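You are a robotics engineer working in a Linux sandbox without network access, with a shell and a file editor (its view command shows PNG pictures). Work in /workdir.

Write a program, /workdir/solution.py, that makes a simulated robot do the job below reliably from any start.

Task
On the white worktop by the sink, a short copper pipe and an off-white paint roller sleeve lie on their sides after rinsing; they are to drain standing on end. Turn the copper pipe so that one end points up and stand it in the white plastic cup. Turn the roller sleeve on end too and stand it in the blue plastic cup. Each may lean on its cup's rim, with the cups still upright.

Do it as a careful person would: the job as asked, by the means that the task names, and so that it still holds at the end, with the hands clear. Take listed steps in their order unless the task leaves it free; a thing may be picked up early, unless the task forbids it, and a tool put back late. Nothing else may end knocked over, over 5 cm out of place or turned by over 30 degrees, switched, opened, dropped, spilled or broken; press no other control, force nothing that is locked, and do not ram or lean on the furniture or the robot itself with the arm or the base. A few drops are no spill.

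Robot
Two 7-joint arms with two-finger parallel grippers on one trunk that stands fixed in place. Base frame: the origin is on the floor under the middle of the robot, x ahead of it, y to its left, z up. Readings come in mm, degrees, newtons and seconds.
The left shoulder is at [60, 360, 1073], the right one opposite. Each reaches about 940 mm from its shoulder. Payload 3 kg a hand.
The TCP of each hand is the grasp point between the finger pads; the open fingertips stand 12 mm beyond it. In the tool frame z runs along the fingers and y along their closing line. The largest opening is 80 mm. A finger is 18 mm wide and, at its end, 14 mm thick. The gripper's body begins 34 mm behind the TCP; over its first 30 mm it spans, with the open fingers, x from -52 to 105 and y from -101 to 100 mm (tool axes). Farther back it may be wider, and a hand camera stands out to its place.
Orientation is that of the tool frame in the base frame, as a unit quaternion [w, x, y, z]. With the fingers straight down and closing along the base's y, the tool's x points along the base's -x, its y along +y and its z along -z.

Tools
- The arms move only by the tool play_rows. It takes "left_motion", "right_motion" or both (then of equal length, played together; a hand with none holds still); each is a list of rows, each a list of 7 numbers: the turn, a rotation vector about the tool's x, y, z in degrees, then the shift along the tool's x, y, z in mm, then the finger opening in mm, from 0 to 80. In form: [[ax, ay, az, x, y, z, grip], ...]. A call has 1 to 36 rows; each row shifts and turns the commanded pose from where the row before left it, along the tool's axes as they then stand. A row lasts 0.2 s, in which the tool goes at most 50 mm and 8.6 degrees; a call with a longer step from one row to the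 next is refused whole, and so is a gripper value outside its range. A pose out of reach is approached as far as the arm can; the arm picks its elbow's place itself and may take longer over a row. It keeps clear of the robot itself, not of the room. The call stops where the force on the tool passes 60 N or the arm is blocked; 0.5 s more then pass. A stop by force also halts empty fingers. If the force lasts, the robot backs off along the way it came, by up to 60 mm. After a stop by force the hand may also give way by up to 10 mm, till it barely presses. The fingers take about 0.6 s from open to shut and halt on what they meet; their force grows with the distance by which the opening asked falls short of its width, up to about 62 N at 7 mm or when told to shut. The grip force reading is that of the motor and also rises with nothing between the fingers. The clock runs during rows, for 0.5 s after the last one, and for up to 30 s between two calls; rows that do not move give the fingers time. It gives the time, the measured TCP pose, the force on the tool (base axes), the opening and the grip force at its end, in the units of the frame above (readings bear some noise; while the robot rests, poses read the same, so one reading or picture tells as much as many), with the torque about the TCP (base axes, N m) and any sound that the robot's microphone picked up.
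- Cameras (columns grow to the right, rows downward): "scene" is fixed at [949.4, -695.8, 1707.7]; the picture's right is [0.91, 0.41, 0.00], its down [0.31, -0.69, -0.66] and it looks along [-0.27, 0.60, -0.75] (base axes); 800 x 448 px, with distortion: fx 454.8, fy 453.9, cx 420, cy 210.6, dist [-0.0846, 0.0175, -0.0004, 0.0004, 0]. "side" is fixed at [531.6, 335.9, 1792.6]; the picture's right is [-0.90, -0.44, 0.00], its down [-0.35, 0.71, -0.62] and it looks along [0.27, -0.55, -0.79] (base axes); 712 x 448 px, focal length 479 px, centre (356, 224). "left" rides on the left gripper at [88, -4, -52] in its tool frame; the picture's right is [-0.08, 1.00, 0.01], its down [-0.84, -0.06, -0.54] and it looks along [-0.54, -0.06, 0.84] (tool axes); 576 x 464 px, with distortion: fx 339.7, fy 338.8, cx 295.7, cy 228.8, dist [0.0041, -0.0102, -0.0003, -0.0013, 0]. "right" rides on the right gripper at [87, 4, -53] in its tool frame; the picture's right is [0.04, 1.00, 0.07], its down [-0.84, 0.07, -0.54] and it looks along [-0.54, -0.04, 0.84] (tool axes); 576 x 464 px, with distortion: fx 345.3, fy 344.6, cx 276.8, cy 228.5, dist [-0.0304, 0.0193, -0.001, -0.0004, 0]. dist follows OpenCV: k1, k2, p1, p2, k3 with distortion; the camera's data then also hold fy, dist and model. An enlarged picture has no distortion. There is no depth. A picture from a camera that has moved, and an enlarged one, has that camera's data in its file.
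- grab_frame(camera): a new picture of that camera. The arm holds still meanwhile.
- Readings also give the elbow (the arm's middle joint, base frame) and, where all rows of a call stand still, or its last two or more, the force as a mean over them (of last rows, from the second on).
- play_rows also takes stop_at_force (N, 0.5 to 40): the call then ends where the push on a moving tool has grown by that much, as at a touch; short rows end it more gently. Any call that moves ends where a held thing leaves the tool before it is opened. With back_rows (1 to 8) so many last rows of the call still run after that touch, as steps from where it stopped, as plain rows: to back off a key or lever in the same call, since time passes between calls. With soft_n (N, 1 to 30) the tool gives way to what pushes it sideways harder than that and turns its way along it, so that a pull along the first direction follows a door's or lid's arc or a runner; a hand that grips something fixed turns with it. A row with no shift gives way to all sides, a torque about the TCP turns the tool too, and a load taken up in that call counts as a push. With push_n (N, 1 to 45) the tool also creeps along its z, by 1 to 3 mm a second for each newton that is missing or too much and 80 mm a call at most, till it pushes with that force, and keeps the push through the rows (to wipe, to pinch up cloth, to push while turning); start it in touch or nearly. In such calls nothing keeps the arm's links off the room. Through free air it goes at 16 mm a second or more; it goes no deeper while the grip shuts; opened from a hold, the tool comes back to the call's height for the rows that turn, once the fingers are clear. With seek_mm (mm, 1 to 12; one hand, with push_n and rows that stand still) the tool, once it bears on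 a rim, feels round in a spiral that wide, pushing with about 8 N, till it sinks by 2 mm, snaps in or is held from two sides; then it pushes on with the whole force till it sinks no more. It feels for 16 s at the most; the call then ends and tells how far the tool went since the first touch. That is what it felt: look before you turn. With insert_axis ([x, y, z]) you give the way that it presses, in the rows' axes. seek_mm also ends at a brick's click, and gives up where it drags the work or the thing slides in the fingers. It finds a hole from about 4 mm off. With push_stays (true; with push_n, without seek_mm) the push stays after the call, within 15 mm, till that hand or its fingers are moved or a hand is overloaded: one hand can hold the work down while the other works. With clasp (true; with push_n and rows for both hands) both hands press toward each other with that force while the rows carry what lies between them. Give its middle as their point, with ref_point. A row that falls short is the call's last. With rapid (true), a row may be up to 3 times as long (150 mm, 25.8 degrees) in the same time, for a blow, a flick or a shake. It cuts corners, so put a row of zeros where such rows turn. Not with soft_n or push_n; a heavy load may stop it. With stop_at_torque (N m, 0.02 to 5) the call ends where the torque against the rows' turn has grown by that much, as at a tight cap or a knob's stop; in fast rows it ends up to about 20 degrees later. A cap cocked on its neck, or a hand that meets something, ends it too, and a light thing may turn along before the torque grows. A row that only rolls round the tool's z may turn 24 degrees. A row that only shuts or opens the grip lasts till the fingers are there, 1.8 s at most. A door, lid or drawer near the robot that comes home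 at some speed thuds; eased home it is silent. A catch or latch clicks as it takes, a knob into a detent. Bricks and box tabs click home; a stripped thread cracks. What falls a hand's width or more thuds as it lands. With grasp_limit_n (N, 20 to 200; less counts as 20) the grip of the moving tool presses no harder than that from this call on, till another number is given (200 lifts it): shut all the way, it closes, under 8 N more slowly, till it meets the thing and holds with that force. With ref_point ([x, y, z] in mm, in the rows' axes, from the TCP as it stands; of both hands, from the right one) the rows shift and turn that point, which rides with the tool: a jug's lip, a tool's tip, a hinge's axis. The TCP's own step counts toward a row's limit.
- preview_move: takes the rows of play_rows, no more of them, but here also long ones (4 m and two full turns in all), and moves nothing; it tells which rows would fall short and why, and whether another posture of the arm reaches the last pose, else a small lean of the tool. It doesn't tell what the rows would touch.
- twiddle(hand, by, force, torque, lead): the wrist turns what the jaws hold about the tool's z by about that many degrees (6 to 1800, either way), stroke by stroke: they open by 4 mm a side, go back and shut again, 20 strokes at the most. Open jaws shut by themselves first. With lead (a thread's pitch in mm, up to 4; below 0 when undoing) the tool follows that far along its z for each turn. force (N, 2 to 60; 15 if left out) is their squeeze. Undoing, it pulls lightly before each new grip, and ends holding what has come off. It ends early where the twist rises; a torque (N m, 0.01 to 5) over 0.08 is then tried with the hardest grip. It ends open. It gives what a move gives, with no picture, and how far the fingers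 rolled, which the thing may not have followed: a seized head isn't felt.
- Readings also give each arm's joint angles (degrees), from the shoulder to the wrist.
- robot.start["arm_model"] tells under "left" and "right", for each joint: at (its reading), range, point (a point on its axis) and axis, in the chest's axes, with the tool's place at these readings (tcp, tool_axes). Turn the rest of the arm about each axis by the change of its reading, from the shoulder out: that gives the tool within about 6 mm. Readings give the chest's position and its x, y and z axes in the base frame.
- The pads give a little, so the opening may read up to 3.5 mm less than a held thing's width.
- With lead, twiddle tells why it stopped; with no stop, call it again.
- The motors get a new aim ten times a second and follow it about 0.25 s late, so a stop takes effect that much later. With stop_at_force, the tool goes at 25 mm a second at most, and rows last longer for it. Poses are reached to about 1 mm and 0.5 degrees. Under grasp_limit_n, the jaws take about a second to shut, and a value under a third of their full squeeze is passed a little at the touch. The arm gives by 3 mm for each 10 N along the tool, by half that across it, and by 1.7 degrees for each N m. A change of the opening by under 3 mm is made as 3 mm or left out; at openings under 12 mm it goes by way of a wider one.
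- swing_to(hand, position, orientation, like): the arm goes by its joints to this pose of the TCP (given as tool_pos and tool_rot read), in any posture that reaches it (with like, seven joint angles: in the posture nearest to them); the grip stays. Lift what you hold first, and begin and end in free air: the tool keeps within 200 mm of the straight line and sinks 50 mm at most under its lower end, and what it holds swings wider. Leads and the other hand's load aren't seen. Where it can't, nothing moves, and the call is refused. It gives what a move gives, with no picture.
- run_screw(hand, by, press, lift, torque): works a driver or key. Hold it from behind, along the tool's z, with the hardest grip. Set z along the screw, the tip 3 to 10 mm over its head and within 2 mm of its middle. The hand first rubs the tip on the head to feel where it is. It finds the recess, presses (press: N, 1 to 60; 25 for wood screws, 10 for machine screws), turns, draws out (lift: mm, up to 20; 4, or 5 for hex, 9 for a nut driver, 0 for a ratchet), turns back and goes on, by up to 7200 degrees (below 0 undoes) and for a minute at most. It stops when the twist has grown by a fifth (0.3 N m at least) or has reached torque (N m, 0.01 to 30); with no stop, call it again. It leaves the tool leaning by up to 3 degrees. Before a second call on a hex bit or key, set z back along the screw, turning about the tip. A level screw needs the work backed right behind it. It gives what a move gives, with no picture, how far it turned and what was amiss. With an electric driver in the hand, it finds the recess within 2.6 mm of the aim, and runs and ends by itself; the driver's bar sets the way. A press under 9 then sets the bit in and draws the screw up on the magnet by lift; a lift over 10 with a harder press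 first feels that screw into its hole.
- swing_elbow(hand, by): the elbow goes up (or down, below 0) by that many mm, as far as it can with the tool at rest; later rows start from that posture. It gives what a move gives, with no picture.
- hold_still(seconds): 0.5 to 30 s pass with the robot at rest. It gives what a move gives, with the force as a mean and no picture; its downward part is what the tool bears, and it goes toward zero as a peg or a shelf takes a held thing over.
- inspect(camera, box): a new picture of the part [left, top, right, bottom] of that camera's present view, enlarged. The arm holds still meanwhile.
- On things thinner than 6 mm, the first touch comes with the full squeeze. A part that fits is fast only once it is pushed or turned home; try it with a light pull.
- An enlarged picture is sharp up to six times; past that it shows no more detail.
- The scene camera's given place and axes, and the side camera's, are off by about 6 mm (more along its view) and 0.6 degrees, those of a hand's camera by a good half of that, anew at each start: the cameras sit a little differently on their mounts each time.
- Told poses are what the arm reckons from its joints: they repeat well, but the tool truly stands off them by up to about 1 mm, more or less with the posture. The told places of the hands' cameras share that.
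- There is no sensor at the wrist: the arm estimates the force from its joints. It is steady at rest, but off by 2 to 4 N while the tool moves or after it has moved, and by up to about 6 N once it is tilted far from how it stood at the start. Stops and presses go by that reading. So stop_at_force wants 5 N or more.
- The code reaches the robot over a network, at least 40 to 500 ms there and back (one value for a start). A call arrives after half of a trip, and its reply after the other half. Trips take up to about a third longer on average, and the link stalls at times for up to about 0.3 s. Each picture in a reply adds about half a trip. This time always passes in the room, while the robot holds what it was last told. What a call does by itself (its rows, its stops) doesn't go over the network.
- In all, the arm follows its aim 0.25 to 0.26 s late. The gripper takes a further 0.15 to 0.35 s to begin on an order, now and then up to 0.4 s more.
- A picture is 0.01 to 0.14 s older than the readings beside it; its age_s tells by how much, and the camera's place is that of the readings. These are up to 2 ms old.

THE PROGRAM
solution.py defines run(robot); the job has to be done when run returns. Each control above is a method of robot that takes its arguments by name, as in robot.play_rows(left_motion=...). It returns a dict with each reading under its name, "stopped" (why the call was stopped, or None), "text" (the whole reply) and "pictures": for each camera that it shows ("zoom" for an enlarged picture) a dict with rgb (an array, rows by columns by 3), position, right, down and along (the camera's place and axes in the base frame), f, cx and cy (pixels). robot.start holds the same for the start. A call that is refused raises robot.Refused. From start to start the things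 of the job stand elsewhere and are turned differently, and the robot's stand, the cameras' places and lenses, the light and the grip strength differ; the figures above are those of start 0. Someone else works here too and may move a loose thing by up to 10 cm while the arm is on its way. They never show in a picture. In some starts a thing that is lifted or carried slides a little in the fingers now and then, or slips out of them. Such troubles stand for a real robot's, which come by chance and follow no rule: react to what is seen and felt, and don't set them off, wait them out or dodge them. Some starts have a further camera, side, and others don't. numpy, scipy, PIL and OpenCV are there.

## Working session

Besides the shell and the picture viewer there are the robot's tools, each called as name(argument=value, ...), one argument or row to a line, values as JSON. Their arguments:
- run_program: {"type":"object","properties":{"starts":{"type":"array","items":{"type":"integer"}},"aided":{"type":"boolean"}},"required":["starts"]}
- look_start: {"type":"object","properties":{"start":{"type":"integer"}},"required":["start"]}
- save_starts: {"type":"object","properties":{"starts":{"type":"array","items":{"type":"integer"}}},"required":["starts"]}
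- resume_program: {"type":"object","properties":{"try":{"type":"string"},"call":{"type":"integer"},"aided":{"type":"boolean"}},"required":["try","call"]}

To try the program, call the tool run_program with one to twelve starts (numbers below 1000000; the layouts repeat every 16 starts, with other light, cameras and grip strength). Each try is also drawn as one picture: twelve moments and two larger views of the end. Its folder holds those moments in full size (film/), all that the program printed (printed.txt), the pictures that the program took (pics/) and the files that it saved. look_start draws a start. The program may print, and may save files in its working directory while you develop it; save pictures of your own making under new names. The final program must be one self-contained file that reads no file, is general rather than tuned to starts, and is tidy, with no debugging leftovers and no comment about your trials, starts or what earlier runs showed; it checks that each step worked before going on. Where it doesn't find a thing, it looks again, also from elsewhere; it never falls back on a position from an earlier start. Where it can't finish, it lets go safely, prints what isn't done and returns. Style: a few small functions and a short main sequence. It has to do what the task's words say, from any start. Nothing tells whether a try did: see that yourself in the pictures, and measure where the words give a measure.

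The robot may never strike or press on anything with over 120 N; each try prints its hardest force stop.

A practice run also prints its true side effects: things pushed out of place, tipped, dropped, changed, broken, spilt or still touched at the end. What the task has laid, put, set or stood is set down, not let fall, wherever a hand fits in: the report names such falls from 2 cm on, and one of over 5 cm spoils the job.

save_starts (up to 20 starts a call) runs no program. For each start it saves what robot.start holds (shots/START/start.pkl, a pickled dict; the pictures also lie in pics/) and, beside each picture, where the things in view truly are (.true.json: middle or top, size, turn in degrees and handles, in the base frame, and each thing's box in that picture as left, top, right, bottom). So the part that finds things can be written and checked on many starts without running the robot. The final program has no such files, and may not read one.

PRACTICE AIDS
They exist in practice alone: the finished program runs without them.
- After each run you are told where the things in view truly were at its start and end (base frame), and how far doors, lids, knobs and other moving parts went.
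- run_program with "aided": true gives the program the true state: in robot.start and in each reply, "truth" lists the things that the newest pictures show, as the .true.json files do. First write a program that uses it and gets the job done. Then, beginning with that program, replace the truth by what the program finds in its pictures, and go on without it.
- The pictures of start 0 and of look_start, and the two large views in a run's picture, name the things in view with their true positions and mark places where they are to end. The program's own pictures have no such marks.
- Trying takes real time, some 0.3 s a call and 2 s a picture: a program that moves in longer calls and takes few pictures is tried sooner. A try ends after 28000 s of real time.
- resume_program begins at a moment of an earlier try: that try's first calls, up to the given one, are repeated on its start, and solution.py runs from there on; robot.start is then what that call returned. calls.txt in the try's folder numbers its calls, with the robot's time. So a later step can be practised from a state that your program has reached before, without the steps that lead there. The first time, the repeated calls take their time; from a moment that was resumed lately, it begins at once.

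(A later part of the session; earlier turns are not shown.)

```bash
cd /workdir; cat runs/011_start5/out.txt runs/011_start9/out.txt | cut -c1-170
```

```text
   rough 0.0 bl? 5 | wh? 3 | so? 784,102 | co? 6 | ro? 1
  rough_look top -6.2 (12s)
   rough 0.0 bl? 5 | wh? 5 | so? 781,104 | co? 4 | ro? 6
  rough_look top -3.5 (6s)
   rough 32.7 bl? 5 | wh? 4 | so? 6 | co? 3 | ro? 4
  rough_look top -2.2 (23s)
  choose_grasp copper pipe right 26 [30, 25, True] [ 21.  33.  -3.  80. -31.  67. -86.] (2s)
   look0 60.5 bl 1 | wh 1 | so 2 | co 0 | ro 1
   look1 62.8 bl 1 | wh 1 | so 2 | co 1 | ro 1
  lower 0.3 top -2.2 (0s)
   look2 75.6 bl 1 | wh 1 | so 2 | ro 1 | held (28,21) 30deg sq1.06 err 1.2 tilt 0/0
   look3 80.0 bl 0 | wh 1 | so 2 | ro 1 | held (29,18) 31deg sq1.06 err 3.1 tilt 89/90
   look4 83.7 bl 2 | wh 1 | so 2 | ro 1 | held (28,18) 31deg sq1.06 err 2.8 tilt 90/89
   look5 87.6 bl 1 | wh 1 | so 2 | ro 1 | held (16,12) 29deg sq1.06 err 14.0 tilt 88/89
  go_into_cup False score 29 [ 25.  37.  -4.  84.  16.  -0. -13.] (2s)
   look6 91.2 bl 1 | wh 1 | so 2 | ro 1 | held (28,19) 30deg sq1.06 err 2.3 tilt 89/91
   look7 95.3 bl 1 | wh 1 | so 2 | ro 1 | held (28,19) 30deg sq1.06 err 2.7 tilt 90/90
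   look8 99.2 bl 1 | wh 1 | so 2 | ro 1 | held (13,10) 29deg sq1.06 err 17.1 tilt 89/90
  go_into_cup False score 16 [ 25.  38.  -3.  84.  20.  -3. -17.] (2s)
   look9 102.5 bl 0 | wh 1 | so 2 | ro 1 | held (28,19) 30deg sq1.06 err 2.4 tilt 89/91
   look10 106.8 bl 1 | wh 1 | so 2 | ro 1 | held (28,19) 30deg sq1.06 err 2.5 tilt 90/90
   look11 110.7 bl 2 | wh 1 | so 2 | ro 1 | held (13,11) 30deg sq1.06 err 17.2 tilt 90/90
  go_into_cup False score 13 [ 25.  38.  -2.  84.  20.  -3. -17.] (2s)
  plan_laying 47 [ 774.3 -239.5  935. ] (1s)
  lower 0.2 top 0.1 (0s)
   look12 133.3 bl 1 | wh 1 | so 2 | ro 1 | co 1
  choose_grasp copper pipe right 27 [40, 25, True] [  26.   20.  -18.  112.   -8.    9. -161.] (1s)
   look13 137.4 bl 1 | wh 1 | so 2 | ro 1 | co 1
   look14 139.5 bl 1 | wh 1 | so 2 | ro 1 | co 2
  lower -1.8 top 0.1 (0s)
   look15 152.0 bl 1 | wh 1 | so 2 | ro 1 | held (26,27) 41deg sq1.06 err 0.6 tilt 1/0
   look16 159.7 bl 1 | wh 1 | so 2 | ro 1 | held (26,27) 41deg sq1.06 err 1.3 tilt 90/89
   look17 163.4 bl 0 | wh 1 | so 2 | ro 1 | held (26,27) 41deg sq1.06 err 1.8 tilt 90/89
   look18 167.4 bl 1 | wh 1 | so 2 | ro 1 | held (19,20) 41deg sq1.06 err 8.8 tilt 90/89
  lower 9.1 top 0.3 (0s)
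  go_into_cup True score 30 [20. 36.  1. 78. -2. 17.  1.] (2s)
   look19 176.1 bl 1 | wh 1 | so 2 | ro 1 | co^ 1
  choose_grasp roller sleeve left 24 [40, 13, True] [  33.   13.   -2.  116.  -51.   22. -109.] (1s)
   look20 185.9 bl 1 | wh 0 | so 1 | ro 1 | co^ 0
   look21 188.6 bl 1 | wh 2 | so 3 | ro 1 | co^ 0
Setback: the roller sleeve has moved
   look22 191.1 bl 1 | wh 1 | so 1 | ro 2 | co^ 0
  choose_grasp roller sleeve left 17 [45, 13, True] [ 10.  21.  29. 107. -72.  33. -93.] (1s)
   look23 196.1 bl 1 | wh 0 | so 0 | ro 2 | co^ 0
   look24 198.6 bl 1 | wh 2 | so 3 | ro 2 | co^ 0
  lower -1.7 top 0.3 (0s)
   look25 211.7 bl 1 | wh 1 | so 0 | co^ 0 | held (27,34) 46deg sq0.66 err 5.3 tilt 1/0
   look26 217.2 bl 1 | wh? 1 | so 3 | co^ 4 | held (28,28) 45deg sq0.66 err 1.5 tilt 89/89
   look27 221.7 bl 1 | wh 2 | so 3 | co?^ 4 | held (26,27) 45deg sq0.66 err 3.2 tilt 90/90
   look28 226.2 bl 1 | wh 2 | so 4 | co?^ 4 | held (16,18) 46deg sq0.66 err 16.0 tilt 88/90
  go_into_cup False score 24 [ 18.  54.   5.  43.  16.  42. -29.] (4s)
   look29 230.6 bl 1 | wh? 2 | so 4 | co?^ 4 | held (27,36) 46deg sq0.66 err 6.8 tilt 89/89
   look30 236.1 bl 1 | wh? 2 | so 4 | co?^ 4 | held (29,33) 50deg sq0.66 err 5.0 tilt 85/90
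   look31 241.2 bl 1 | wh 2 | so 4 | co?^ 4 | held (18,24) 48deg sq0.66 err 9.6 tilt 88/85
  go_into_cup False score 7 [ 22.  54.  -2.  47.  14.  37. -17.] (5s)
   look32 246.0 bl 1 | wh 2 | so 4 | co^ 2 | held (26,18) 39deg sq0.66 err 11.1 tilt 81/87
   look33 250.2 bl 1 | wh? 2 | so 4 | co?^ 2 | held (29,39) 53deg sq0.66 err 9.1 tilt 75/96
   look34 255.8 bl 0 | wh 2 | so 4 | co?^ 2 | held (19,23) 45deg sq0.66 err 9.4 tilt 82/82
  go_into_cup False score 15 [ 18.  57.   4.  39.  15.  45. -27.] (4s)
  plan_laying 25 [670.7 -23.4 935.4] (1s)
Setback: swing_to was refused: it found no way there; nothing moved
  plan_laying 24 [ 760.7 -173.4  935.4] (1s)
Setback: swing_to was refused: it found no way there; nothing moved
  plan_laying 23 [ 760.7 -173.4  935.4] (1s)
Setback: swing_to was refused: it found no way there; nothing moved
  plan_laying 23 [670.7 -53.2 935.4] (1s)
  lower 0.3 top 0.5 (0s)
   look35 283.1 bl 1 | wh 0 | so 2 | co^ 2 | ro 1
   look36 283.1 bl 1 | wh 1 | so 2 | co^ 2 | ro 1
  choose_grasp roller sleeve left 18 [45, 13, True] [ 24.  32.  23.  87. -63.  65. -77.] (1s)
   look37 288.6 bl 1 | wh 1 | so 1 | co^ 0 | ro 1
   look38 291.4 bl 1 | wh 1 | so 2 | co^ 0 | ro 2
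  lower -2.0 top 0.5 (0s)
   look39 305.0 bl 1 | wh 1 | so 1 | co^ 2 | held (25,29) 42deg sq0.67 err 2.0 tilt 3/0
   look40 310.0 bl 1 | wh? 1 | so 3 | co?^ 2 | held (26,49) 51deg sq0.67 err 20.9 tilt 82/92
   look41 315.4 bl 1 | wh? 1 | so 3 | co?^ 2 | held (26,35) 49deg sq0.67 err 8.2 tilt 88/84
   look42 320.7 bl 1 | wh 2 | so 3 | co?^ 2 | held (19,22) 39deg sq0.67 err 8.4 tilt 80/86
  go_into_cup False score 14 [ 21.  50.  -1.  54.  15.  29. -19.] (4s)
   look43 326.0 bl 1 | wh 2 | so 3 | co^ 2 | held (26,29) 46deg sq0.67 err 0.8 tilt 83/96
   look44 329.6 bl 1 | wh 1 | so 3 | co^ 1 | held (25,43) 50deg sq0.67 err 15.4 tilt 84/92
   look45 333.8 bl 1 | wh 2 | so 4 | co^ 1 | held (25,43) 50deg sq0.67 err 15.6 tilt 89/87
  lower -6.5 top 0.5 (0s)
  go_into_cup True score 4 [  2.  62.  39.  41.   1.  44. -48.] (3s)
   look46 344.1 bl 2 | wh 2 | so 4 | co^ 9 | ro^ 2
   look47 349.6 bl 2 | wh 1 | so 1 | co^ 0 | ro^ 2
Done: the copper pipe stands in the white cup.
Done: the roller sleeve stands in the blue cup.
cpu 108
   rough 0.0 bl? 9 | wh? 5 | so? 7 | co? 4 | ro? 8
  rough_look top -1.0 (13s)
   rough 0.0 bl? 3 | wh? 2 | so? 3 | co? 1 | ro? 2
  rough_look top 1.9 (7s)
   rough 35.6 bl? 0 | wh? 1 | so? 3 | co? 0 | ro? 0
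  rough_look top 1.7 (25s)
  choose_grasp copper pipe right 25 [40, 25, True] [  17.   12.    5.  119.  -52.   16. -116.] (2s)
   look0 67.0 bl 1 | wh 1 | so 1 | co 0 | ro 1
   look1 69.4 bl 1 | wh 1 | so 1 | co 1 | ro 1
  lower -3.8 top 1.7 (0s)
   look2 82.8 bl 1 | wh 1 | so 1 | ro 1 | held (26,26) 41deg sq1.05 err 1.8 tilt 1/0
   look3 89.2 bl 1 | wh 1 | so 1 | ro 2 | held (26,26) 41deg sq1.05 err 2.2 tilt 90/89
   look4 93.3 bl 0 | wh 1 | so 1 | ro 2 | held (26,26) 42deg sq1.05 err 3.0 tilt 89/89
   look5 97.6 bl 1 | wh 2 | so 1 | ro 1 | held (17,18) 41deg sq1.05 err 10.0 tilt 89/87
  go_into_cup False score 29 [ 19.  16.  -7. 111.  12.   4.  -9.] (2s)
   look6 101.5 bl 1 | wh 1 | so 1 | ro 2 | held (27,26) 42deg sq1.05 err 2.6 tilt 90/88
   look7 105.9 bl 0 | wh 1 | so 1 | ro 2 | held (27,26) 42deg sq1.05 err 3.3 tilt 90/88
   look8 110.2 bl 1 | wh 2 | so 1 | ro 1 | held (18,20) 41deg sq1.05 err 8.6 tilt 89/88
  lower 8.2 top -0.1 (0s)
  go_into_cup True score 29 [ 19.  16.  -7. 112.  13.   3. -10.] (3s)
   look9 121.8 bl 1 | wh? 1 | so 1 | ro 1 | co^ 2
   look10 140.9 bl 1 | wh 0 | so 3 | ro 1 | co^ 1
  choose_grasp roller sleeve left 25 [40, 13, True] [ -54.   21.   71.  131.  -33.    5. -176.] (1s)
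   look11 155.2 bl 0 | wh? 0 | so 2 | ro 0 | co^ 8
   look12 158.3 bl 0 | wh? 0 | so 2 | ro 1 | co^ 8
  lower -2.3 top -0.1 (0s)
   look13 171.6 bl 0 | wh? 0 | so 2 | co^ 0 | held (27,25) 40deg sq0.67 err 0.9 tilt 0/1
   look14 180.8 bl 2 | wh? 0 | so 1 | co^ 8 | held (27,25) 40deg sq0.67 err 1.1 tilt 90/90
   look15 185.6 bl 1 | wh? 0 | so 2 | co^ 0 | held (28,26) 41deg sq0.67 err 1.7 tilt 89/90
   look16 190.6 bl 1 | wh? 0 | so 1 | co^ 0 | held (28,24) 37deg sq0.67 err 0.9 tilt 86/89
  lower 0.8 top -0.4 (0s)
  go_into_cup True score 29 [ 27.  24.  -5. 101.   8.   5.  -6.] (5s)
   look17 203.7 bl 1 | wh? 0 | so 1 | co^ 0 | ro?^ 5
   look18 222.9 bl 1 | wh 0 | so 3 | co^ 1 | ro^ 2
   look19 229.2 bl 1 | wh? 0 | so? 3 | co^ 8 | ro?^ 2
Not done: the copper pipe is not seen in the white cup.
Not done: the roller sleeve is not seen in the blue cup.
cpu 86
```

```bash
cd /workdir && ls dev && cat dev/build.sh && cat dev/a_base.py
```

```text
a_base.py
aided0.py
b_see.py
build.sh
c_cell.py
core.py
d_job.py
data.py
holds.py
kin0.py
plan0.py
sheet.py
t1.py
t2.py
t3.py
t4.py
t5.py
t6.py
t7.py
z_debug.py
#!/bin/bash
# usage: build.sh final | debug | noside
cd /workdir
cat dev/a_base.py dev/b_see.py dev/c_cell.py dev/d_job.py > dev/core.py
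cp dev/core.py solution.py
if [ "$1" != final ]; then cat dev/z_debug.py >> solution.py; [ "$1" = noside ] && echo "NO_SIDE = True" >> solution.py || echo "NO_SIDE = False" >> solution.py; fi
python3 -m py_compile solution.py && wc -l solution.py
"""Stand the copper pipe in the white cup and the roller sleeve in the blue cup.

Each rod is pinched near one end by a tilted hand, turned upright, lowered until it
touches its cup's floor and let go. Things are found by fitting their outlines and
tints to the pictures of several cameras. Lengths are in mm, in the base frame.
"""
from collections import namedtuple
from copy import copy

import cv2
import numpy as np
from scipy.spatial import Delaunay
from scipy.spatial.transform import Rotation

UP = np.array([0.0, 0.0, 1.0])

# A kind of thing is a cut cone. Its tint is (red over green, yellow over blue) as
# compared with the worktop; squash is the share of its width that is left in a grip.
Kind = namedtuple("Kind", "name length radii tint spread upright squash", defaults=[1.0])
Thing = namedtuple("Thing", "kind centre axis")
PIPE = Kind("copper pipe", 120, (13, 13), (0.44, 0.58), 0.30, False)
SLEEVE = Kind("roller sleeve", 100, (15.5, 15.5), (0.04, 0.14), 0.07, False)
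WHITE_CUP = Kind("white cup", 70, (26.5, 35.2), (0.0, 0.03), 0.08, True)
BLUE_CUP = Kind("blue cup", 70, (26.5, 35.2), (-0.21, -0.34), 0.16, True)
TIN = Kind("soap tin", 30, (40, 40), (-0.02, 0.09), 0.08, True)
KINDS = (BLUE_CUP, WHITE_CUP, TIN, PIPE, SLEEVE)
CUP_FOR = {PIPE: WHITE_CUP, SLEEVE: BLUE_CUP}

USUAL_WORKTOP = 900   # only to aim the cameras, until the height is measured
CUP_FLOOR = 4         # thickness of a cup's floor
OPENING = 52          # of the fingers, to take or leave a rod
HOVER = 110           # height from which the hand goes straight down
TRIES = 10


class Setback(Exception):
    """A step did not work; the job goes on after a new look."""


# ---------------------------------------------------------------- geometry

def norm(v):
    return np.linalg.norm(v, axis=-1)


def unit(v):
    return v / (norm(v)[..., None] + 1e-9)


def turn(vector):
    return Rotation.from_rotvec(vector).as_matrix()


def level(heading):
    """Level unit vectors with these headings."""
    return np.stack([np.cos(heading), np.sin(heading), np.zeros_like(heading)], -1)


def disc(centre, radius, step, height):
    """A level grid of points round a centre."""
    x, y = np.mgrid[-radius:radius + 1:step, -radius:radius + 1:step].reshape(2, -1)
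    points = np.stack([x + centre[0], y + centre[1], np.full(len(x), height)], 1)
    return points[np.hypot(x, y) <= radius]


def spine(thing, count=7):
    """Points along a thing's axis, from end to end."""
    return thing.centre + np.linspace(-0.5, 0.5, count)[:, None] * thing.kind.length * thing.axis


def in_tool(thing, position, rotation):
    return thing._replace(centre=(thing.centre - position) @ rotation, axis=thing.axis @ rotation)


def rest_height(kind):
    """Height of a thing's middle over the worktop."""
    return kind.length / 2 if kind.upright else kind.radii[0]


def block(low, high, radius):
    """Balls (x, y, z, radius) that fill a box."""
    xs, ys, zs = (np.linspace(a + radius, b - radius, int((b - a) / (1.7 * radius)) + 1)
                  for a, b in zip(low, high))
    return [(x, y, z, radius + 1) for x in xs for y in ys for z in zs]


# ---------------------------------------------------------------- the arm's model

class Arm:
    """Kinematics and shape of one arm, and what its hand holds."""

    def __init__(self, side, readings):
        self.side, self.readings = side, readings
        self.mirror = 1 if side == "right" else -1
        model = readings["arm_model"][side]
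        chest, origin = np.array(readings["chest axes"]), np.array(readings["chest position"])
        self.zero = np.radians(model["at"])
        self.low, self.high = np.radians(model["range"]).T
        self.points = model["point"] @ chest + origin
        self.axes = unit(model["axis"] @ chest)
        self.tcp = model["tcp"] @ chest + origin
        self.tool = Rotation.from_matrix((model["tool_axes"] @ chest).T).as_matrix()
        self.shoulder = self.points[0]
        camera, (position, rotation) = readings["pictures"][side], self.pose
        self.camera = (camera["position"] - 16 * camera["along"] - position) @ rotation
        self.held = None     # the kind of rod in the hand
        self.load = None     # its shape and pose there, in the tool frame
        self.barred = []     # postures that met with a refusal or an obstacle

    @property
    def pose(self):
        quaternion = np.roll(self.readings[f"{self.side}_tool_rot"], -1)
        return (np.array(self.readings[f"{self.side}_tool_pos"]),
                Rotation.from_quat(quaternion).as_matrix())

    @property
    def joints(self):
        return np.radians(self.readings[f"{self.side}_joint angles"])

    @property
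    def opening(self):
        return self.readings[f"{self.side}_gripper_width"]

    @property
    def carried(self):
        """The held rod in the base frame."""
        position, rotation = self.pose
        return self.load._replace(centre=position + rotation @ self.load.centre,
                                  axis=rotation @ self.load.axis)

    def heading(self, point):
        way = point - self.shoulder
        return np.arctan2(way[..., 1], way[..., 0])

    def forward(self, joints):
        """Tool positions and rotations, joint places and axes, for rows of joint angles."""
        joints = np.atleast_2d(joints)
        rotation, shift = np.tile(np.eye(3), (len(joints), 1, 1)), 0
        points, axes = [], []
        for point, axis, angle in zip(self.points, self.axes, (joints - self.zero).T):
            points.append(rotation @ point + shift)
            axes.append(rotation @ axis)
            rotation = rotation @ turn(angle[:, None] * axis)
            shift = points[-1] - rotation @ point
        return (rotation @ self.tcp + shift, rotation @ self.tool,
                np.stack(points, 1), np.stack(axes, 1))

    def inverse(self, positions, rotations, joints, steps):
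        """The joint angles nearest to the given ones for these poses, and which get there."""
        for _ in range(steps):
            tcp, tool, points, axes = self.forward(joints)
            twist = Rotation.from_matrix(rotations @ tool.swapaxes(1, 2)).as_rotvec()
            miss = np.hstack([(positions - tcp) / 300, twist])
            effect = np.concatenate([np.cross(axes, tcp[:, None] - points) / 300, axes], 2)
            damping = (1e-4 + 0.02 * norm(miss) ** 2)[:, None, None] * np.eye(6)
            pull = np.linalg.solve(effect.swapaxes(1, 2) @ effect + damping, miss[..., None])
            joints = np.clip(joints + (effect @ pull)[..., 0], self.low + 0.05, self.high - 0.05)
        return joints, norm(miss) < 2e-3

    def body(self, joints, opening, load=None):
        """Centres and radii of balls that cover arm and load; the fingers' six come first."""
        hand = [(0, sign * (opening / 2 + y), z, radius) for sign in (-1, 1)
                for y, z, radius in ((7, 1, 13), (14, -14, 13), (17, -30, 15))]
        hand += block((-20, -102, -112), (20, 102, -37), 11)
        hand += block((-52, -16, -86), (-20, 16, -49), 8)
        hand += [(*self.camera, 21), (60, 0, -82, 12), (0, -70, -135, 35), (0, 70, -135, 35)]
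        hand += [(0, 0, z, 50) for z in (-140, -180, -220, -255)]
        if load:
            hand += [(*point, load.kind.radii[0] + 2) for point in spine(load, 9)[1:-1]]
        hand = np.array(hand)
        tcp, tool, points, axes = self.forward(joints)
        elbow, wrist = points[:, 3], points[:, 4]
        links = [(elbow + aside * axes[:, 3], 75) for aside in (-45, 45)]
        links += [(wrist + self.mirror * (aside * axes[:, 5] - back * axes[:, 4]), radius)
                  for back, aside, radius in ((330, 0, 72), (260, 0, 70), (200, 25, 62),
                                              (130, 70, 50), (70, 80, 52), (0, 65, 62), (0, 0, 62))]
        centres = [tcp[:, None] + hand[:, :3] @ tool.swapaxes(1, 2)]
        centres += [centre[:, None] for centre, _ in links]
        return np.concatenate(centres, 1), np.append(hand[:, 3], [radius for _, radius in links])
```

```bash
cd /workdir && cat dev/b_see.py
```

```text
# ---------------------------------------------------------------- seeing

Fit = namedtuple("Fit", "view thing match seen")
GOOD_MATCH = 0.32


class View:
    """One picture, with its edges, its tints and the parts that the robot hides."""

    def __init__(self, name, picture, balls, worktop, mount_error):
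        self.name, self.picture = name, picture
        axes = np.array([picture["right"], picture["down"], picture["along"]])
        self.eye = picture["position"] + mount_error[:3] @ axes
        self.axes = turn(mount_error[3:]).T @ axes
        red, green, blue = np.log(picture["rgb"].astype(np.float32) + 10).transpose(2, 0, 1)
        light = cv2.GaussianBlur((red + green + blue) / 3, (0, 0), 0.7)
        tint = cv2.GaussianBlur(np.dstack([red - green, (red + green) / 2 - blue]), (0, 0), 1.2)
        self.edges = self.edge_field(np.dstack([light, 2.5 * tint]))
        self.free = self.unhidden(light.shape, *balls)
        pixels = self.project(worktop)
        samples = self.read(tint, pixels)[self.read(self.free, pixels) > 0]
        self.tint = tint - np.median(samples if len(samples) > 20 else tint.reshape(-1, 2), 0)

    @staticmethod
    def edge_field(image):
        """Per pixel, a complex number: an edge's sharpness, and twice its direction."""
        slope = cv2.Scharr(image, -1, 0, 1) - 1j * cv2.Scharr(image, -1, 1, 0)
        power = (abs(slope) ** 2).sum(2)
        usual = 0.7 * cv2.GaussianBlur(power, (0, 0), 4) + 2 * np.median(power) + 0.01
        return (slope ** 2).sum(2) / (power + usual)

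    def unhidden(self, shape, centres, radii):
        free = np.zeros(shape, np.uint8)
        free[2:-2, 2:-2] = 1
        depths, distances = (centres - self.eye) @ self.axes[2], norm(centres - self.eye)
        for pixel, radius, depth, distance in zip(self.project(centres), radii, depths, distances):
            if depth > max(radius, 0.5 * distance):
                size = int(self.picture["f"] * radius / depth)
                cv2.circle(free, pixel.astype(int).tolist(), size, 0, -1)
        return free

    def without(self, things):
        """This view with the given things blanked out."""
        view = copy(self)
        view.free = self.free.copy()
        for kind, centre, axis in things:
            if unit(centre - self.eye) @ self.axes[2] > 0.5:
                outline = self.outline(kind, centre[None], axis[None])[0][0]
                hull = cv2.convexHull(np.clip(outline, -5000, 5000).astype(np.int32))
                cv2.fillConvexPoly(view.free, hull, 0)
                cv2.polylines(view.free, [hull], True, 0, 3)
        return view

    def project(self, points):
        camera = self.picture
        x, y, depth = np.moveaxis((points - self.eye) @ self.axes.T, -1, 0)
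        x, y = x / np.maximum(depth, 1), y / np.maximum(depth, 1)
        k1, k2 = camera.get("dist", (0, 0))[:2]
        square = np.minimum(x * x + y * y, 1.6)
        bend = 1 + k1 * square + k2 * square ** 2
        return np.stack([camera["f"] * x * bend + camera["cx"],
                         camera.get("fy", camera["f"]) * y * bend + camera["cy"]], -1)

    @staticmethod
    def read(image, pixels):
        columns = np.clip(pixels[..., 0], 0, image.shape[1] - 1).astype(int)
        rows = np.clip(pixels[..., 1], 0, image.shape[0] - 1).astype(int)
        return image[rows, columns]

    def likeness(self, kind, pixels):
        """How well the tint at these pixels suits a kind of thing, from 0 to 1."""
        miss = (self.read(self.tint, pixels) - kind.tint) * (1.5, 1) / kind.spread
        return 1 / (1 + 0.3 * (miss ** 2).sum(-1) ** 2)

    def outline(self, kind, centres, axes):
        """Middles and vectors, in pixels, of short strokes along the outline at each pose."""
        along = ((self.eye - centres) * axes).sum(1)
        front = self.eye - centres - along[:, None] * axes
        girth = np.mean(kind.radii) + np.diff(kind.radii) * along / kind.length
        limb = np.arccos(np.clip(girth / norm(front), -1, 1))[:, None]
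        frames = np.stack([unit(front), kind.squash * np.cross(axes, unit(front)), axes], 1)

        def curve(angles, ends):
            angles, ends = np.broadcast_arrays(angles, ends)
            radius = np.interp(ends, (-1, 1), kind.radii)
            points = [radius * np.cos(angles), radius * np.sin(angles), ends * kind.length / 2]
            return self.project(centres[:, None] + np.stack(points, -1) @ frames)

        curves = []
        for sign in (-1, 1):
            arc = np.where(sign * along[:, None] > kind.length / 2, np.pi, limb)
            curves.append(curve(arc * np.linspace(-1, 1, 31 if kind.upright else 15), sign))
            curves.append(curve(sign * limb, (limb > 0) * np.linspace(-1, 1, kind.length // 6)))
        return (np.concatenate([(c[:, 1:] + c[:, :-1]) / 2 for c in curves], 1),
                np.concatenate([np.diff(c, axis=1) for c in curves], 1))

    def match(self, kind, centres, axes):
        """How well a thing at each pose suits the picture, and what share of it is in view."""
        middles, strokes = self.outline(kind, centres, axes)
        strokes = strokes[..., 0] + 1j * strokes[..., 1]
        lengths = abs(strokes) + 1e-9
        weights = self.read(self.free, middles) * lengths / lengths.sum(1, keepdims=True)
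        seen = weights.sum(1)
        edges = (self.read(self.edges, middles) * (strokes / lengths).conj() ** 2).real
        inside = 0.7 * middles + 0.3 * self.project(centres)[:, None]
        tint = (weights * self.likeness(kind, inside)).sum(1) / (seen + 1e-9)
        return tint * (weights * edges).sum(1) / (0.8 * seen + 0.2), seen

    def refine(self, thing, shifts, turns=(), rounds=7):
        """The best fit near a pose, which may shift and turn by about the given vectors."""
        chance = np.random.default_rng(0)
        for reach in 0.6 ** np.arange(rounds):
            steps = reach * chance.uniform(-1, 1, (60 * (len(shifts) + len(turns)), 6))
            steps[0] = 0
            centres = thing.centre + steps[:, :len(shifts)] @ np.array(shifts)
            axes = turn(steps[:, 3:3 + len(turns)] @ np.reshape(turns, (-1, 3))) @ thing.axis
            match, seen = self.match(thing.kind, centres, axes)
            best = match.argmax()
            thing = Thing(thing.kind, centres[best], axes[best])
        return Fit(self, thing, match[best], seen[best])

    def guesses(self, kind, places):
        """The three most promising poses of a thing that rests at one of these places."""
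        pixels = self.project(places)
        likeness = self.likeness(kind, pixels) * self.read(self.free, pixels)
        axes = UP[None] if kind.upright else level(np.radians(np.arange(0, 180, 7.5)))
        centres = np.repeat(places[likeness > 0.5], len(axes), 0)
        axes = np.resize(axes, centres.shape)
        match = np.zeros(len(centres))
        for first in range(0, len(centres), 1000):
            part = slice(first, first + 1000)
            match[part] = self.match(kind, centres[part], axes[part])[0]
        found = []
        while len(found) < 3 and match.max(initial=0) > 0.1:
            best = match.argmax()
            found.append(Thing(kind, centres[best], axes[best]))
            match[norm(centres - centres[best]) < 15] = 0
        return found


def settle(views, thing, slack):
    """Each view's own fit of a thing that rests on the worktop."""
    turns = [] if thing.axis[2] > 0.5 else [0.1 * UP]
    return [view.refine(thing, slack * np.eye(3)[:2], turns) for view in views]


def support(fits):
    """Above zero where the views agree that the thing is there."""
    return sum(fit.seen * (fit.match - GOOD_MATCH) for fit in fits)


def merge(fits):
    """One pose from the fits of several views: the nearest to their lines of sight."""
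    lines = np.array([fit.thing.centre - fit.view.eye for fit in fits])
    weights = np.array([max(support([fit]), 0) for fit in fits]) / (3 + 0.004 * norm(lines)) ** 2
    clearest = fits[weights.argmax()].thing
    matrix, side = np.zeros((3, 3)), np.zeros(3)
    for fit, line, weight in zip(fits, unit(lines), weights):
        across = weight * (np.eye(3) - np.outer(line, line))
        matrix, side = matrix + across, side + across @ (fit.thing.centre - clearest.centre)
    shift = np.linalg.solve(matrix[:2, :2], side[:2])
    return clearest._replace(centre=clearest.centre + [*shift, 0])


def find(views, kind, places, slack):
    """The fits of the best supported pose of a thing among these places; none if it isn't there."""
    guesses = [guess for view in views for guess in view.guesses(kind, places)]
    fits = max([[]] + [settle(views, guess, slack) for guess in guesses], key=support)
    return fits if support(fits) > 0.1 else []


def find_in_cup(views, kind, cup):
    """The rod, if its upper end is seen to stand out of the cup."""
    stub = kind._replace(length=kind.length + CUP_FLOOR - cup.kind.length)
    floor = cup.centre - (cup.kind.length / 2 - CUP_FLOOR) * UP
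    axes = unit(disc((0, 0), 45, 15, 100))
    feet = floor - 20 * axes * (1, 1, 0)
    guesses = [Thing(stub, foot + (kind.length - stub.length / 2) * axis, axis)
               for foot, axis in zip(feet, axes)]
    fits = max((settle(views, guess, 7) for guess in guesses), key=support)
    if support(fits) < 0.1:
        return None
    _, centre, axis = merge(fits)
    return Thing(kind, centre - (kind.length - stub.length) / 2 * axis, axis)


def adjust(sightings, top, top_doubt):
    """Mount errors of the cameras, and the worktop's height, at which the views agree best."""
    names = sorted({fit.view.name for fits in sightings for fit in fits})
    doubts = [np.array([4, 4, 7, 0.01, 0.01, 0.01]) * (0.6 if name in ("left", "right") else 1)
              for name in names] + [[100, 100]] * len(sightings) + [[top_doubt]]
    rows = [np.diag(1 / np.concatenate(doubts))]
    sides = [np.zeros(len(rows[0]))]
    for number, fits in enumerate(sightings):
        guess = np.append(fits[0].thing.centre[:2], top + rest_height(fits[0].thing.kind))
        for fit in fits:
            line, axes = fit.thing.centre - fit.view.eye, fit.view.axes
            mount, place = 6 * names.index(fit.view.name), 6 * len(names) + 2 * number
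            effect = np.zeros((3, len(rows[0])))
            effect[:, mount:mount + 6] = -np.vstack([axes, np.cross(axes, line)]).T
            effect[:, [place, place + 1, -1]] = np.eye(3)
            across = 3 * max(support([fit]), 0) * (np.eye(3) - np.outer(unit(line), unit(line)))
            rows.append(across @ effect)
            sides.append(across @ (fit.thing.centre - guess))
    solution = np.linalg.lstsq(np.vstack(rows), np.concatenate(sides), rcond=None)[0]
    return {name: solution[6 * i:6 * i + 6] for i, name in enumerate(names)}, top + solution[-1]


def find_gripped(view, rod, position, rotation):
    """The shape and pose of a rod that still lies on the worktop, between the shut fingers."""
    across = rotation[:, 1]
    centre = rod.centre - ((rod.centre - position) @ across) * across
    fits = [view.refine(Thing(rod.kind._replace(squash=squash), centre, rod.axis),
                        [3 * across], [0.04 * UP]) for squash in np.arange(0.5, 1.1, 0.012)]
    rod = max(fits, key=lambda fit: fit.match).thing
    return view.refine(rod, [8 * rod.axis]).thing


def find_in_hand(view, rod, position, rotation):
    """The pose of a held rod, which may have slid and swivelled between the pads."""
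    hinge = rotation[:, 1]
    found = view.refine(rod, [0 * hinge], rounds=1)
    bar = found.match + 0.03
    for angle in np.radians([0, -10, 10, -20, 20, 30, 45, 60]):
        swivel = turn(-angle * hinge)
        guess = Thing(rod.kind, position + swivel @ (rod.centre - position), swivel @ rod.axis)
        aside = np.cross(hinge, guess.axis)
        guess = view.refine(guess, [4 * aside], [0.08 * hinge]).thing
        guess = view.refine(guess, [15 * guess.axis]).thing
        fit = view.refine(guess, [2 * aside, 2 * guess.axis], [0.03 * hinge])
        in_pads = abs((fit.thing.centre - position) @ np.cross(hinge, fit.thing.axis)) < 16
        if in_pads and fit.match > bar:
            found, bar = fit, fit.match
    return found.thing
```

```bash
cd /workdir && cat dev/c_cell.py
```

```text
# ---------------------------------------------------------------- what the robot knows

class Cell:
    """The robot, and what it knows of the worktop."""

    def __init__(self, robot):
        self.robot, self.readings = robot, dict(robot.start)
        self.arms = [Arm(side, self.readings) for side in ("left", "right")]
        self.fixed = [name for name in ("scene", "side") if name in robot.start["pictures"]]
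        self.top = USUAL_WORKTOP
        self.middle = np.mean([arm.shoulder for arm in self.arms], 0) + (650, 0, 0)
        self.things = {}      # by kind: where each was last seen
        self.sure = set()     # the kinds that the last look showed
        self.places = []      # where things have rested, so where there is worktop
        self.clutter = []     # places of other, coloured things
        self.sightings = []   # the fits that the cameras are adjusted by
        self.mounts = {}      # by camera: its mount's error

    def command(self, tool, **arguments):
        try:
            reply = getattr(self.robot, tool)(**arguments)
        except self.robot.Refused as why:
            raise Setback(f"{tool} was refused: {why}") from why
        self.readings.update(reply)
        for arm in self.arms:
            if arm.held and (arm.opening < 8 or "left the tool" in (reply["stopped"] or "")):
                name, arm.held, arm.load = arm.held.name, None, None
                raise Setback(f"the {name} slipped out of the fingers")
        return reply

    def view(self, name, picture=None):
        picture = picture or self.command("grab_frame", camera=name)["pictures"][name]
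        centres, radii = zip(*(arm.body(arm.joints, arm.opening) for arm in self.arms))
        return View(name, picture, (np.hstack(centres)[0], np.hstack(radii)),
                    disc(self.middle, 240, 12, self.top), self.mounts.get(name, np.zeros(6)))

    def others(self, *kinds):
        return [thing for kind, thing in self.things.items() if kind not in kinds]

    def views_of(self, views, *kinds):
        """The views with all but these kinds of thing blanked out."""
        carried = [arm.carried for arm in self.arms if arm.held]
        return [view.without(self.others(*kinds) + carried) for view in views]

    def search(self, views, kind, centre, radius, slack):
        places = disc(centre, radius, 4, self.top + rest_height(kind))
        return find(self.views_of(views, kind), kind, places, slack)

    def locate(self, views, kind):
        """Where the views show a thing: as before, near by, in its cup or anywhere else."""
        known, fits = self.things.get(kind), []
        if known and not self.stands(kind):
            known = known._replace(centre=np.append(known.centre[:2], self.top + rest_height(kind)))
            fits = settle(self.views_of(views, kind), known, 5)
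            if support(fits) < 0.2 or not kind.upright:
                fits = max(fits, self.search(views, kind, known.centre, 132, 5), key=support)
        if support(fits) <= 0 and CUP_FOR.get(kind) in self.things:
            cup = self.things[CUP_FOR[kind]]
            rod = find_in_cup(self.views_of(views, kind, cup.kind), kind, cup)
            if rod:
                return rod
        if support(fits) <= 0:
            fits = self.search(views, kind, self.middle, 440, 5)
        return merge(fits) if fits else None

    def update(self, views):
        self.sure = set()
        for kind in KINDS:
            thing = all(arm.held != kind for arm in self.arms) and self.locate(views, kind)
            if thing:
                self.things[kind] = thing
                self.sure.add(kind)

    def look(self, arm):
        """Look with this hand and the fixed cameras, at what is held and at the worktop."""
        views = [self.view(name) for name in [arm.side] + self.fixed]
        if arm.held:
            arm.load = in_tool(find_in_hand(views[0], arm.carried, *arm.pose), *arm.pose)
        self.update(views)

    def stands(self, rod):
        return rod in CUP_FOR and rod in self.things and self.things[rod].axis[2] > 0.5

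    def posts(self, *but):
        """The obstacles on the worktop as upright posts: x, y, radius and height."""
        posts = [(x, y, 15, 35) for x, y, _ in self.clutter]
        for thing in self.others(*but):
            points = spine(thing)
            radii = np.linspace(*thing.kind.radii, len(points))
            heights = points[:, 2] - self.top + radii * norm(thing.axis[:2])
            posts += zip(points[:, 0], points[:, 1], radii, heights)
        return posts


# ---------------------------------------------------------------- planning

Plan = namedtuple("Plan", "score arm joints position rotation")


def clearance(cell, centres, radii, posts):
    """For each set of balls, its least gap to the posts and, fingers apart, to the worktop."""
    heights = centres[..., 2] - cell.top
    gaps = (heights - radii)[:, 6:].min(1) + 5
    sets, balls = np.nonzero(heights - radii < 170)
    places, heights, radii = centres[sets, balls, :2], heights[sets, balls], radii[balls]
    nearest = np.full(len(sets), np.inf)
    for x, y, radius, height in posts:
        aside = np.maximum(np.hypot(places[:, 0] - x, places[:, 1] - y) - radius, 0)
        nearest = np.minimum(nearest, aside ** 2 + np.maximum(heights - height, 0) ** 2)
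    np.minimum.at(gaps, sets, np.sqrt(nearest) - radii)
    return gaps


def strain(arm, joints):
    """How awkward these postures are, reckoned like mm of lost clearance."""
    room = np.degrees(np.minimum(joints - arm.low, arm.high - joints).min(1))
    inward, _, swing, elbow, roll, _, _ = np.degrees(joints).T
    return (0.8 * np.maximum(20 - room, 0) + 0.2 * np.maximum(inward - 30, 0)
            + 0.15 * np.maximum(60 - elbow, 0) + 0.3 * np.maximum(elbow - 145, 0)
            + 0.05 * abs(swing) + 0.04 * abs(roll)
            + sum(20 * (abs(joints - barred).max(1) < 0.25) for barred in arm.barred))


def plan_descents(cell, arm, positions, rotations, posts, height=HOVER):
    """For each tool pose, the best posture from which to go straight down to it."""
    seeds = np.radians([(-0.4 * swing, 45, swing, 70, 0, 60, roll)
                        for swing in (-45, 0, 45) for roll in (-160, -45, 70)])
    pose = np.repeat(np.arange(len(positions)), len(seeds))
    joints = np.tile(seeds, (len(positions), 1))
    joints[:, 0] += arm.mirror * arm.heading(positions[pose])
    scores = np.full(len(pose), np.inf)
    for rise, steps in zip(np.linspace(0, height, 4), (40, 8, 8, 8)):
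        joints, reached = arm.inverse(positions[pose] + rise * UP, rotations[pose], joints, steps)
        joints, pose, scores = joints[reached], pose[reached], scores[reached]
        if not len(pose):
            break
        gaps = clearance(cell, *arm.body(joints, OPENING), posts)
        room = np.minimum(gaps, 30) + 2 * np.minimum(gaps - 6, 0)
        scores = np.minimum(scores, room - strain(arm, joints))
    plans = [Plan(-np.inf, arm, None, *pair) for pair in zip(positions, rotations)]
    for i in scores.argsort():
        plans[pose[i]] = plans[pose[i]]._replace(score=scores[i], joints=joints[i])
    return plans


def best(plans):
    return max(plans, key=lambda plan: plan.score)


def finger_drop(rotation):
    """How far the fingertips' lowest edge lies under the TCP."""
    return 9 * abs(rotation[2, 0]) - 12 * rotation[2, 2]


def grasp_pose(cell, rod, tilt, inset):
    """The tool on a lying rod, inset from its rear end, the fingers tilted toward its front."""
    sin, cos = np.sin(np.radians(tilt)), np.cos(np.radians(tilt))
    x, z = cos * rod.axis + sin * UP, sin * rod.axis - cos * UP
    rotation = np.stack([x, np.cross(z, x), z], 1)
    point = rod.centre - (rod.kind.length / 2 - inset) * rod.axis
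    return np.append(point[:2], cell.top + finger_drop(rotation) + 2), rotation


def plan_grasps(cell, arm, rods, tilt, inset):
    positions, rotations = zip(*(grasp_pose(cell, rod, tilt, inset) for rod in rods))
    return plan_descents(cell, arm, np.array(positions), np.array(rotations),
                         cell.posts(rods[0].kind))


def cup_poses(cell, load, cup, headings):
    """Tool poses with these headings at which the held rod stands upright on the cup's floor."""
    upright = Rotation.align_vectors([-UP, (0, 1, 0)], [load.axis, (0, 1, 0)], [100, 1])[0]
    rotations = turn(np.outer(headings, UP)) @ upright.as_matrix()
    floor = np.append(cell.things[cup].centre[:2], cell.top + CUP_FLOOR)
    return floor - rotations @ spine(load)[-1], rotations


def plan_standing(cell, arm, rod, load):
    """The best way for this arm to stand a rod in its cup, if it is held like that."""
    cup = CUP_FOR[rod]
    swerves = np.arange(-72, 73, 9)
    headings = arm.heading(cell.things[cup].centre) + np.radians(swerves)
    plans = plan_descents(cell, arm, *cup_poses(cell, load, cup, headings), cell.posts(rod, cup))
    return best(plan._replace(score=plan.score - 0.06 * abs(swerve))
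                for plan, swerve in zip(plans, swerves))


def choose_grasp(cell, kind):
    """The best grasp of a rod: its plan, its tilt and inset, and whether it leads to the cup."""
    rod = cell.things[kind]
    ends = [rod, rod._replace(axis=-rod.axis)]
    options = []
    for arm in cell.arms:
        for inset in {13, max(13, kind.length - 95)}:
            for tilt in (30, 35, 40, 45, 50):
                grasp = best(plan_grasps(cell, arm, ends, tilt, inset))
                if grasp.score > -np.inf:
                    load = in_tool(rod, *grasp_pose(cell, rod, tilt, inset))
                    both = grasp.score, plan_standing(cell, arm, kind, load).score
                    score = min(both) + 0.2 * sum(both) - 0.7 * abs(tilt - 40) + 0.4 * inset
                    options.append((score, grasp, tilt, inset, True))
        for inset in (13, kind.length / 2):
            for tilt in (-15, 0, 15, 30, 45):
                grasp = best(plan_grasps(cell, arm, ends, tilt, inset))
                options.append((grasp.score - 20 + 0.05 * inset, grasp, tilt, inset, False))
    score, *choice = max(options, key=lambda option: option[0])
    if score < -45:
        raise Setback(f"no hand can get at the {kind.name}")
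    return choice


def plan_laying(cell, arm):
    """Where to lay the held rod on free worktop, so that it can be taken to its cup from there."""
    kind, load = arm.held, arm.load
    spots = disc(cell.middle, 300, 30, cell.top + rest_height(kind))
    spots = spots[Delaunay(cell.places, qhull_options="QJ").find_simplex(spots[:, :2]) >= 0]
    spots = np.vstack([spots, [(*place, cell.top + rest_height(kind)) for place in cell.places]])
    room = np.min([norm(spots[:, :2] - post[:2]) - post[2] for post in cell.posts(kind)], 0)
    merit = np.minimum(room - 110, 0) - 0.03 * norm(spots - arm.carried.centre)
    chosen = np.repeat(merit.argsort()[-10:], 12)
    rods = [Thing(kind, spots[spot], level(np.radians(30 * i))) for i, spot in enumerate(chosen)]
    next_load = in_tool(rods[0], *grasp_pose(cell, rods[0], 40, 13))
    onward = np.full(len(rods), -30.0)
    for taker in cell.arms:
        standing = plan_standing(cell, taker, kind, next_load).score
        taking = np.reshape([p.score for p in plan_grasps(cell, taker, rods, 40, 13)], (-1, 12))
        either_end = np.maximum(taking, np.roll(taking, 6, 1)).ravel()
        onward = np.maximum(onward, np.minimum(either_end, standing))
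    tilt = min(np.degrees(np.arctan2(load.axis[2], load.axis[0])), 45)
    plans = plan_grasps(cell, arm, rods, tilt, kind.length / 2 - load.centre @ load.axis)
    return best(plan._replace(score=plan.score + bonus)
                for plan, bonus in zip(plans, onward + merit[chosen]))


def plan_route(cell, arm, goal):
    """Postures by way of which the arm swings to a goal, raised as far as obstacles ask for."""
    fewest = int(abs(goal - arm.joints).max() / np.radians(50 if arm.held else 120)) + 1
    routes = []
    for legs in (fewest, fewest + 1, fewest + 3):
        for rise in (0, 3, 6, 10, 15):
            stops = np.linspace(arm.joints, goal, legs + 1)
            stops[1:-1, 1] -= np.radians(rise)
            path = np.linspace(stops[:-1], stops[1:], 12).reshape(-1, 7)
            gaps = clearance(cell, *arm.body(path, arm.opening, arm.load), cell.posts())
            score = min(gaps.min(), 40) + np.minimum(gaps, 45).mean() - 0.3 * rise - legs
            routes.append((score, stops[1:]))
    return max(routes, key=lambda route: route[0])[1]
```

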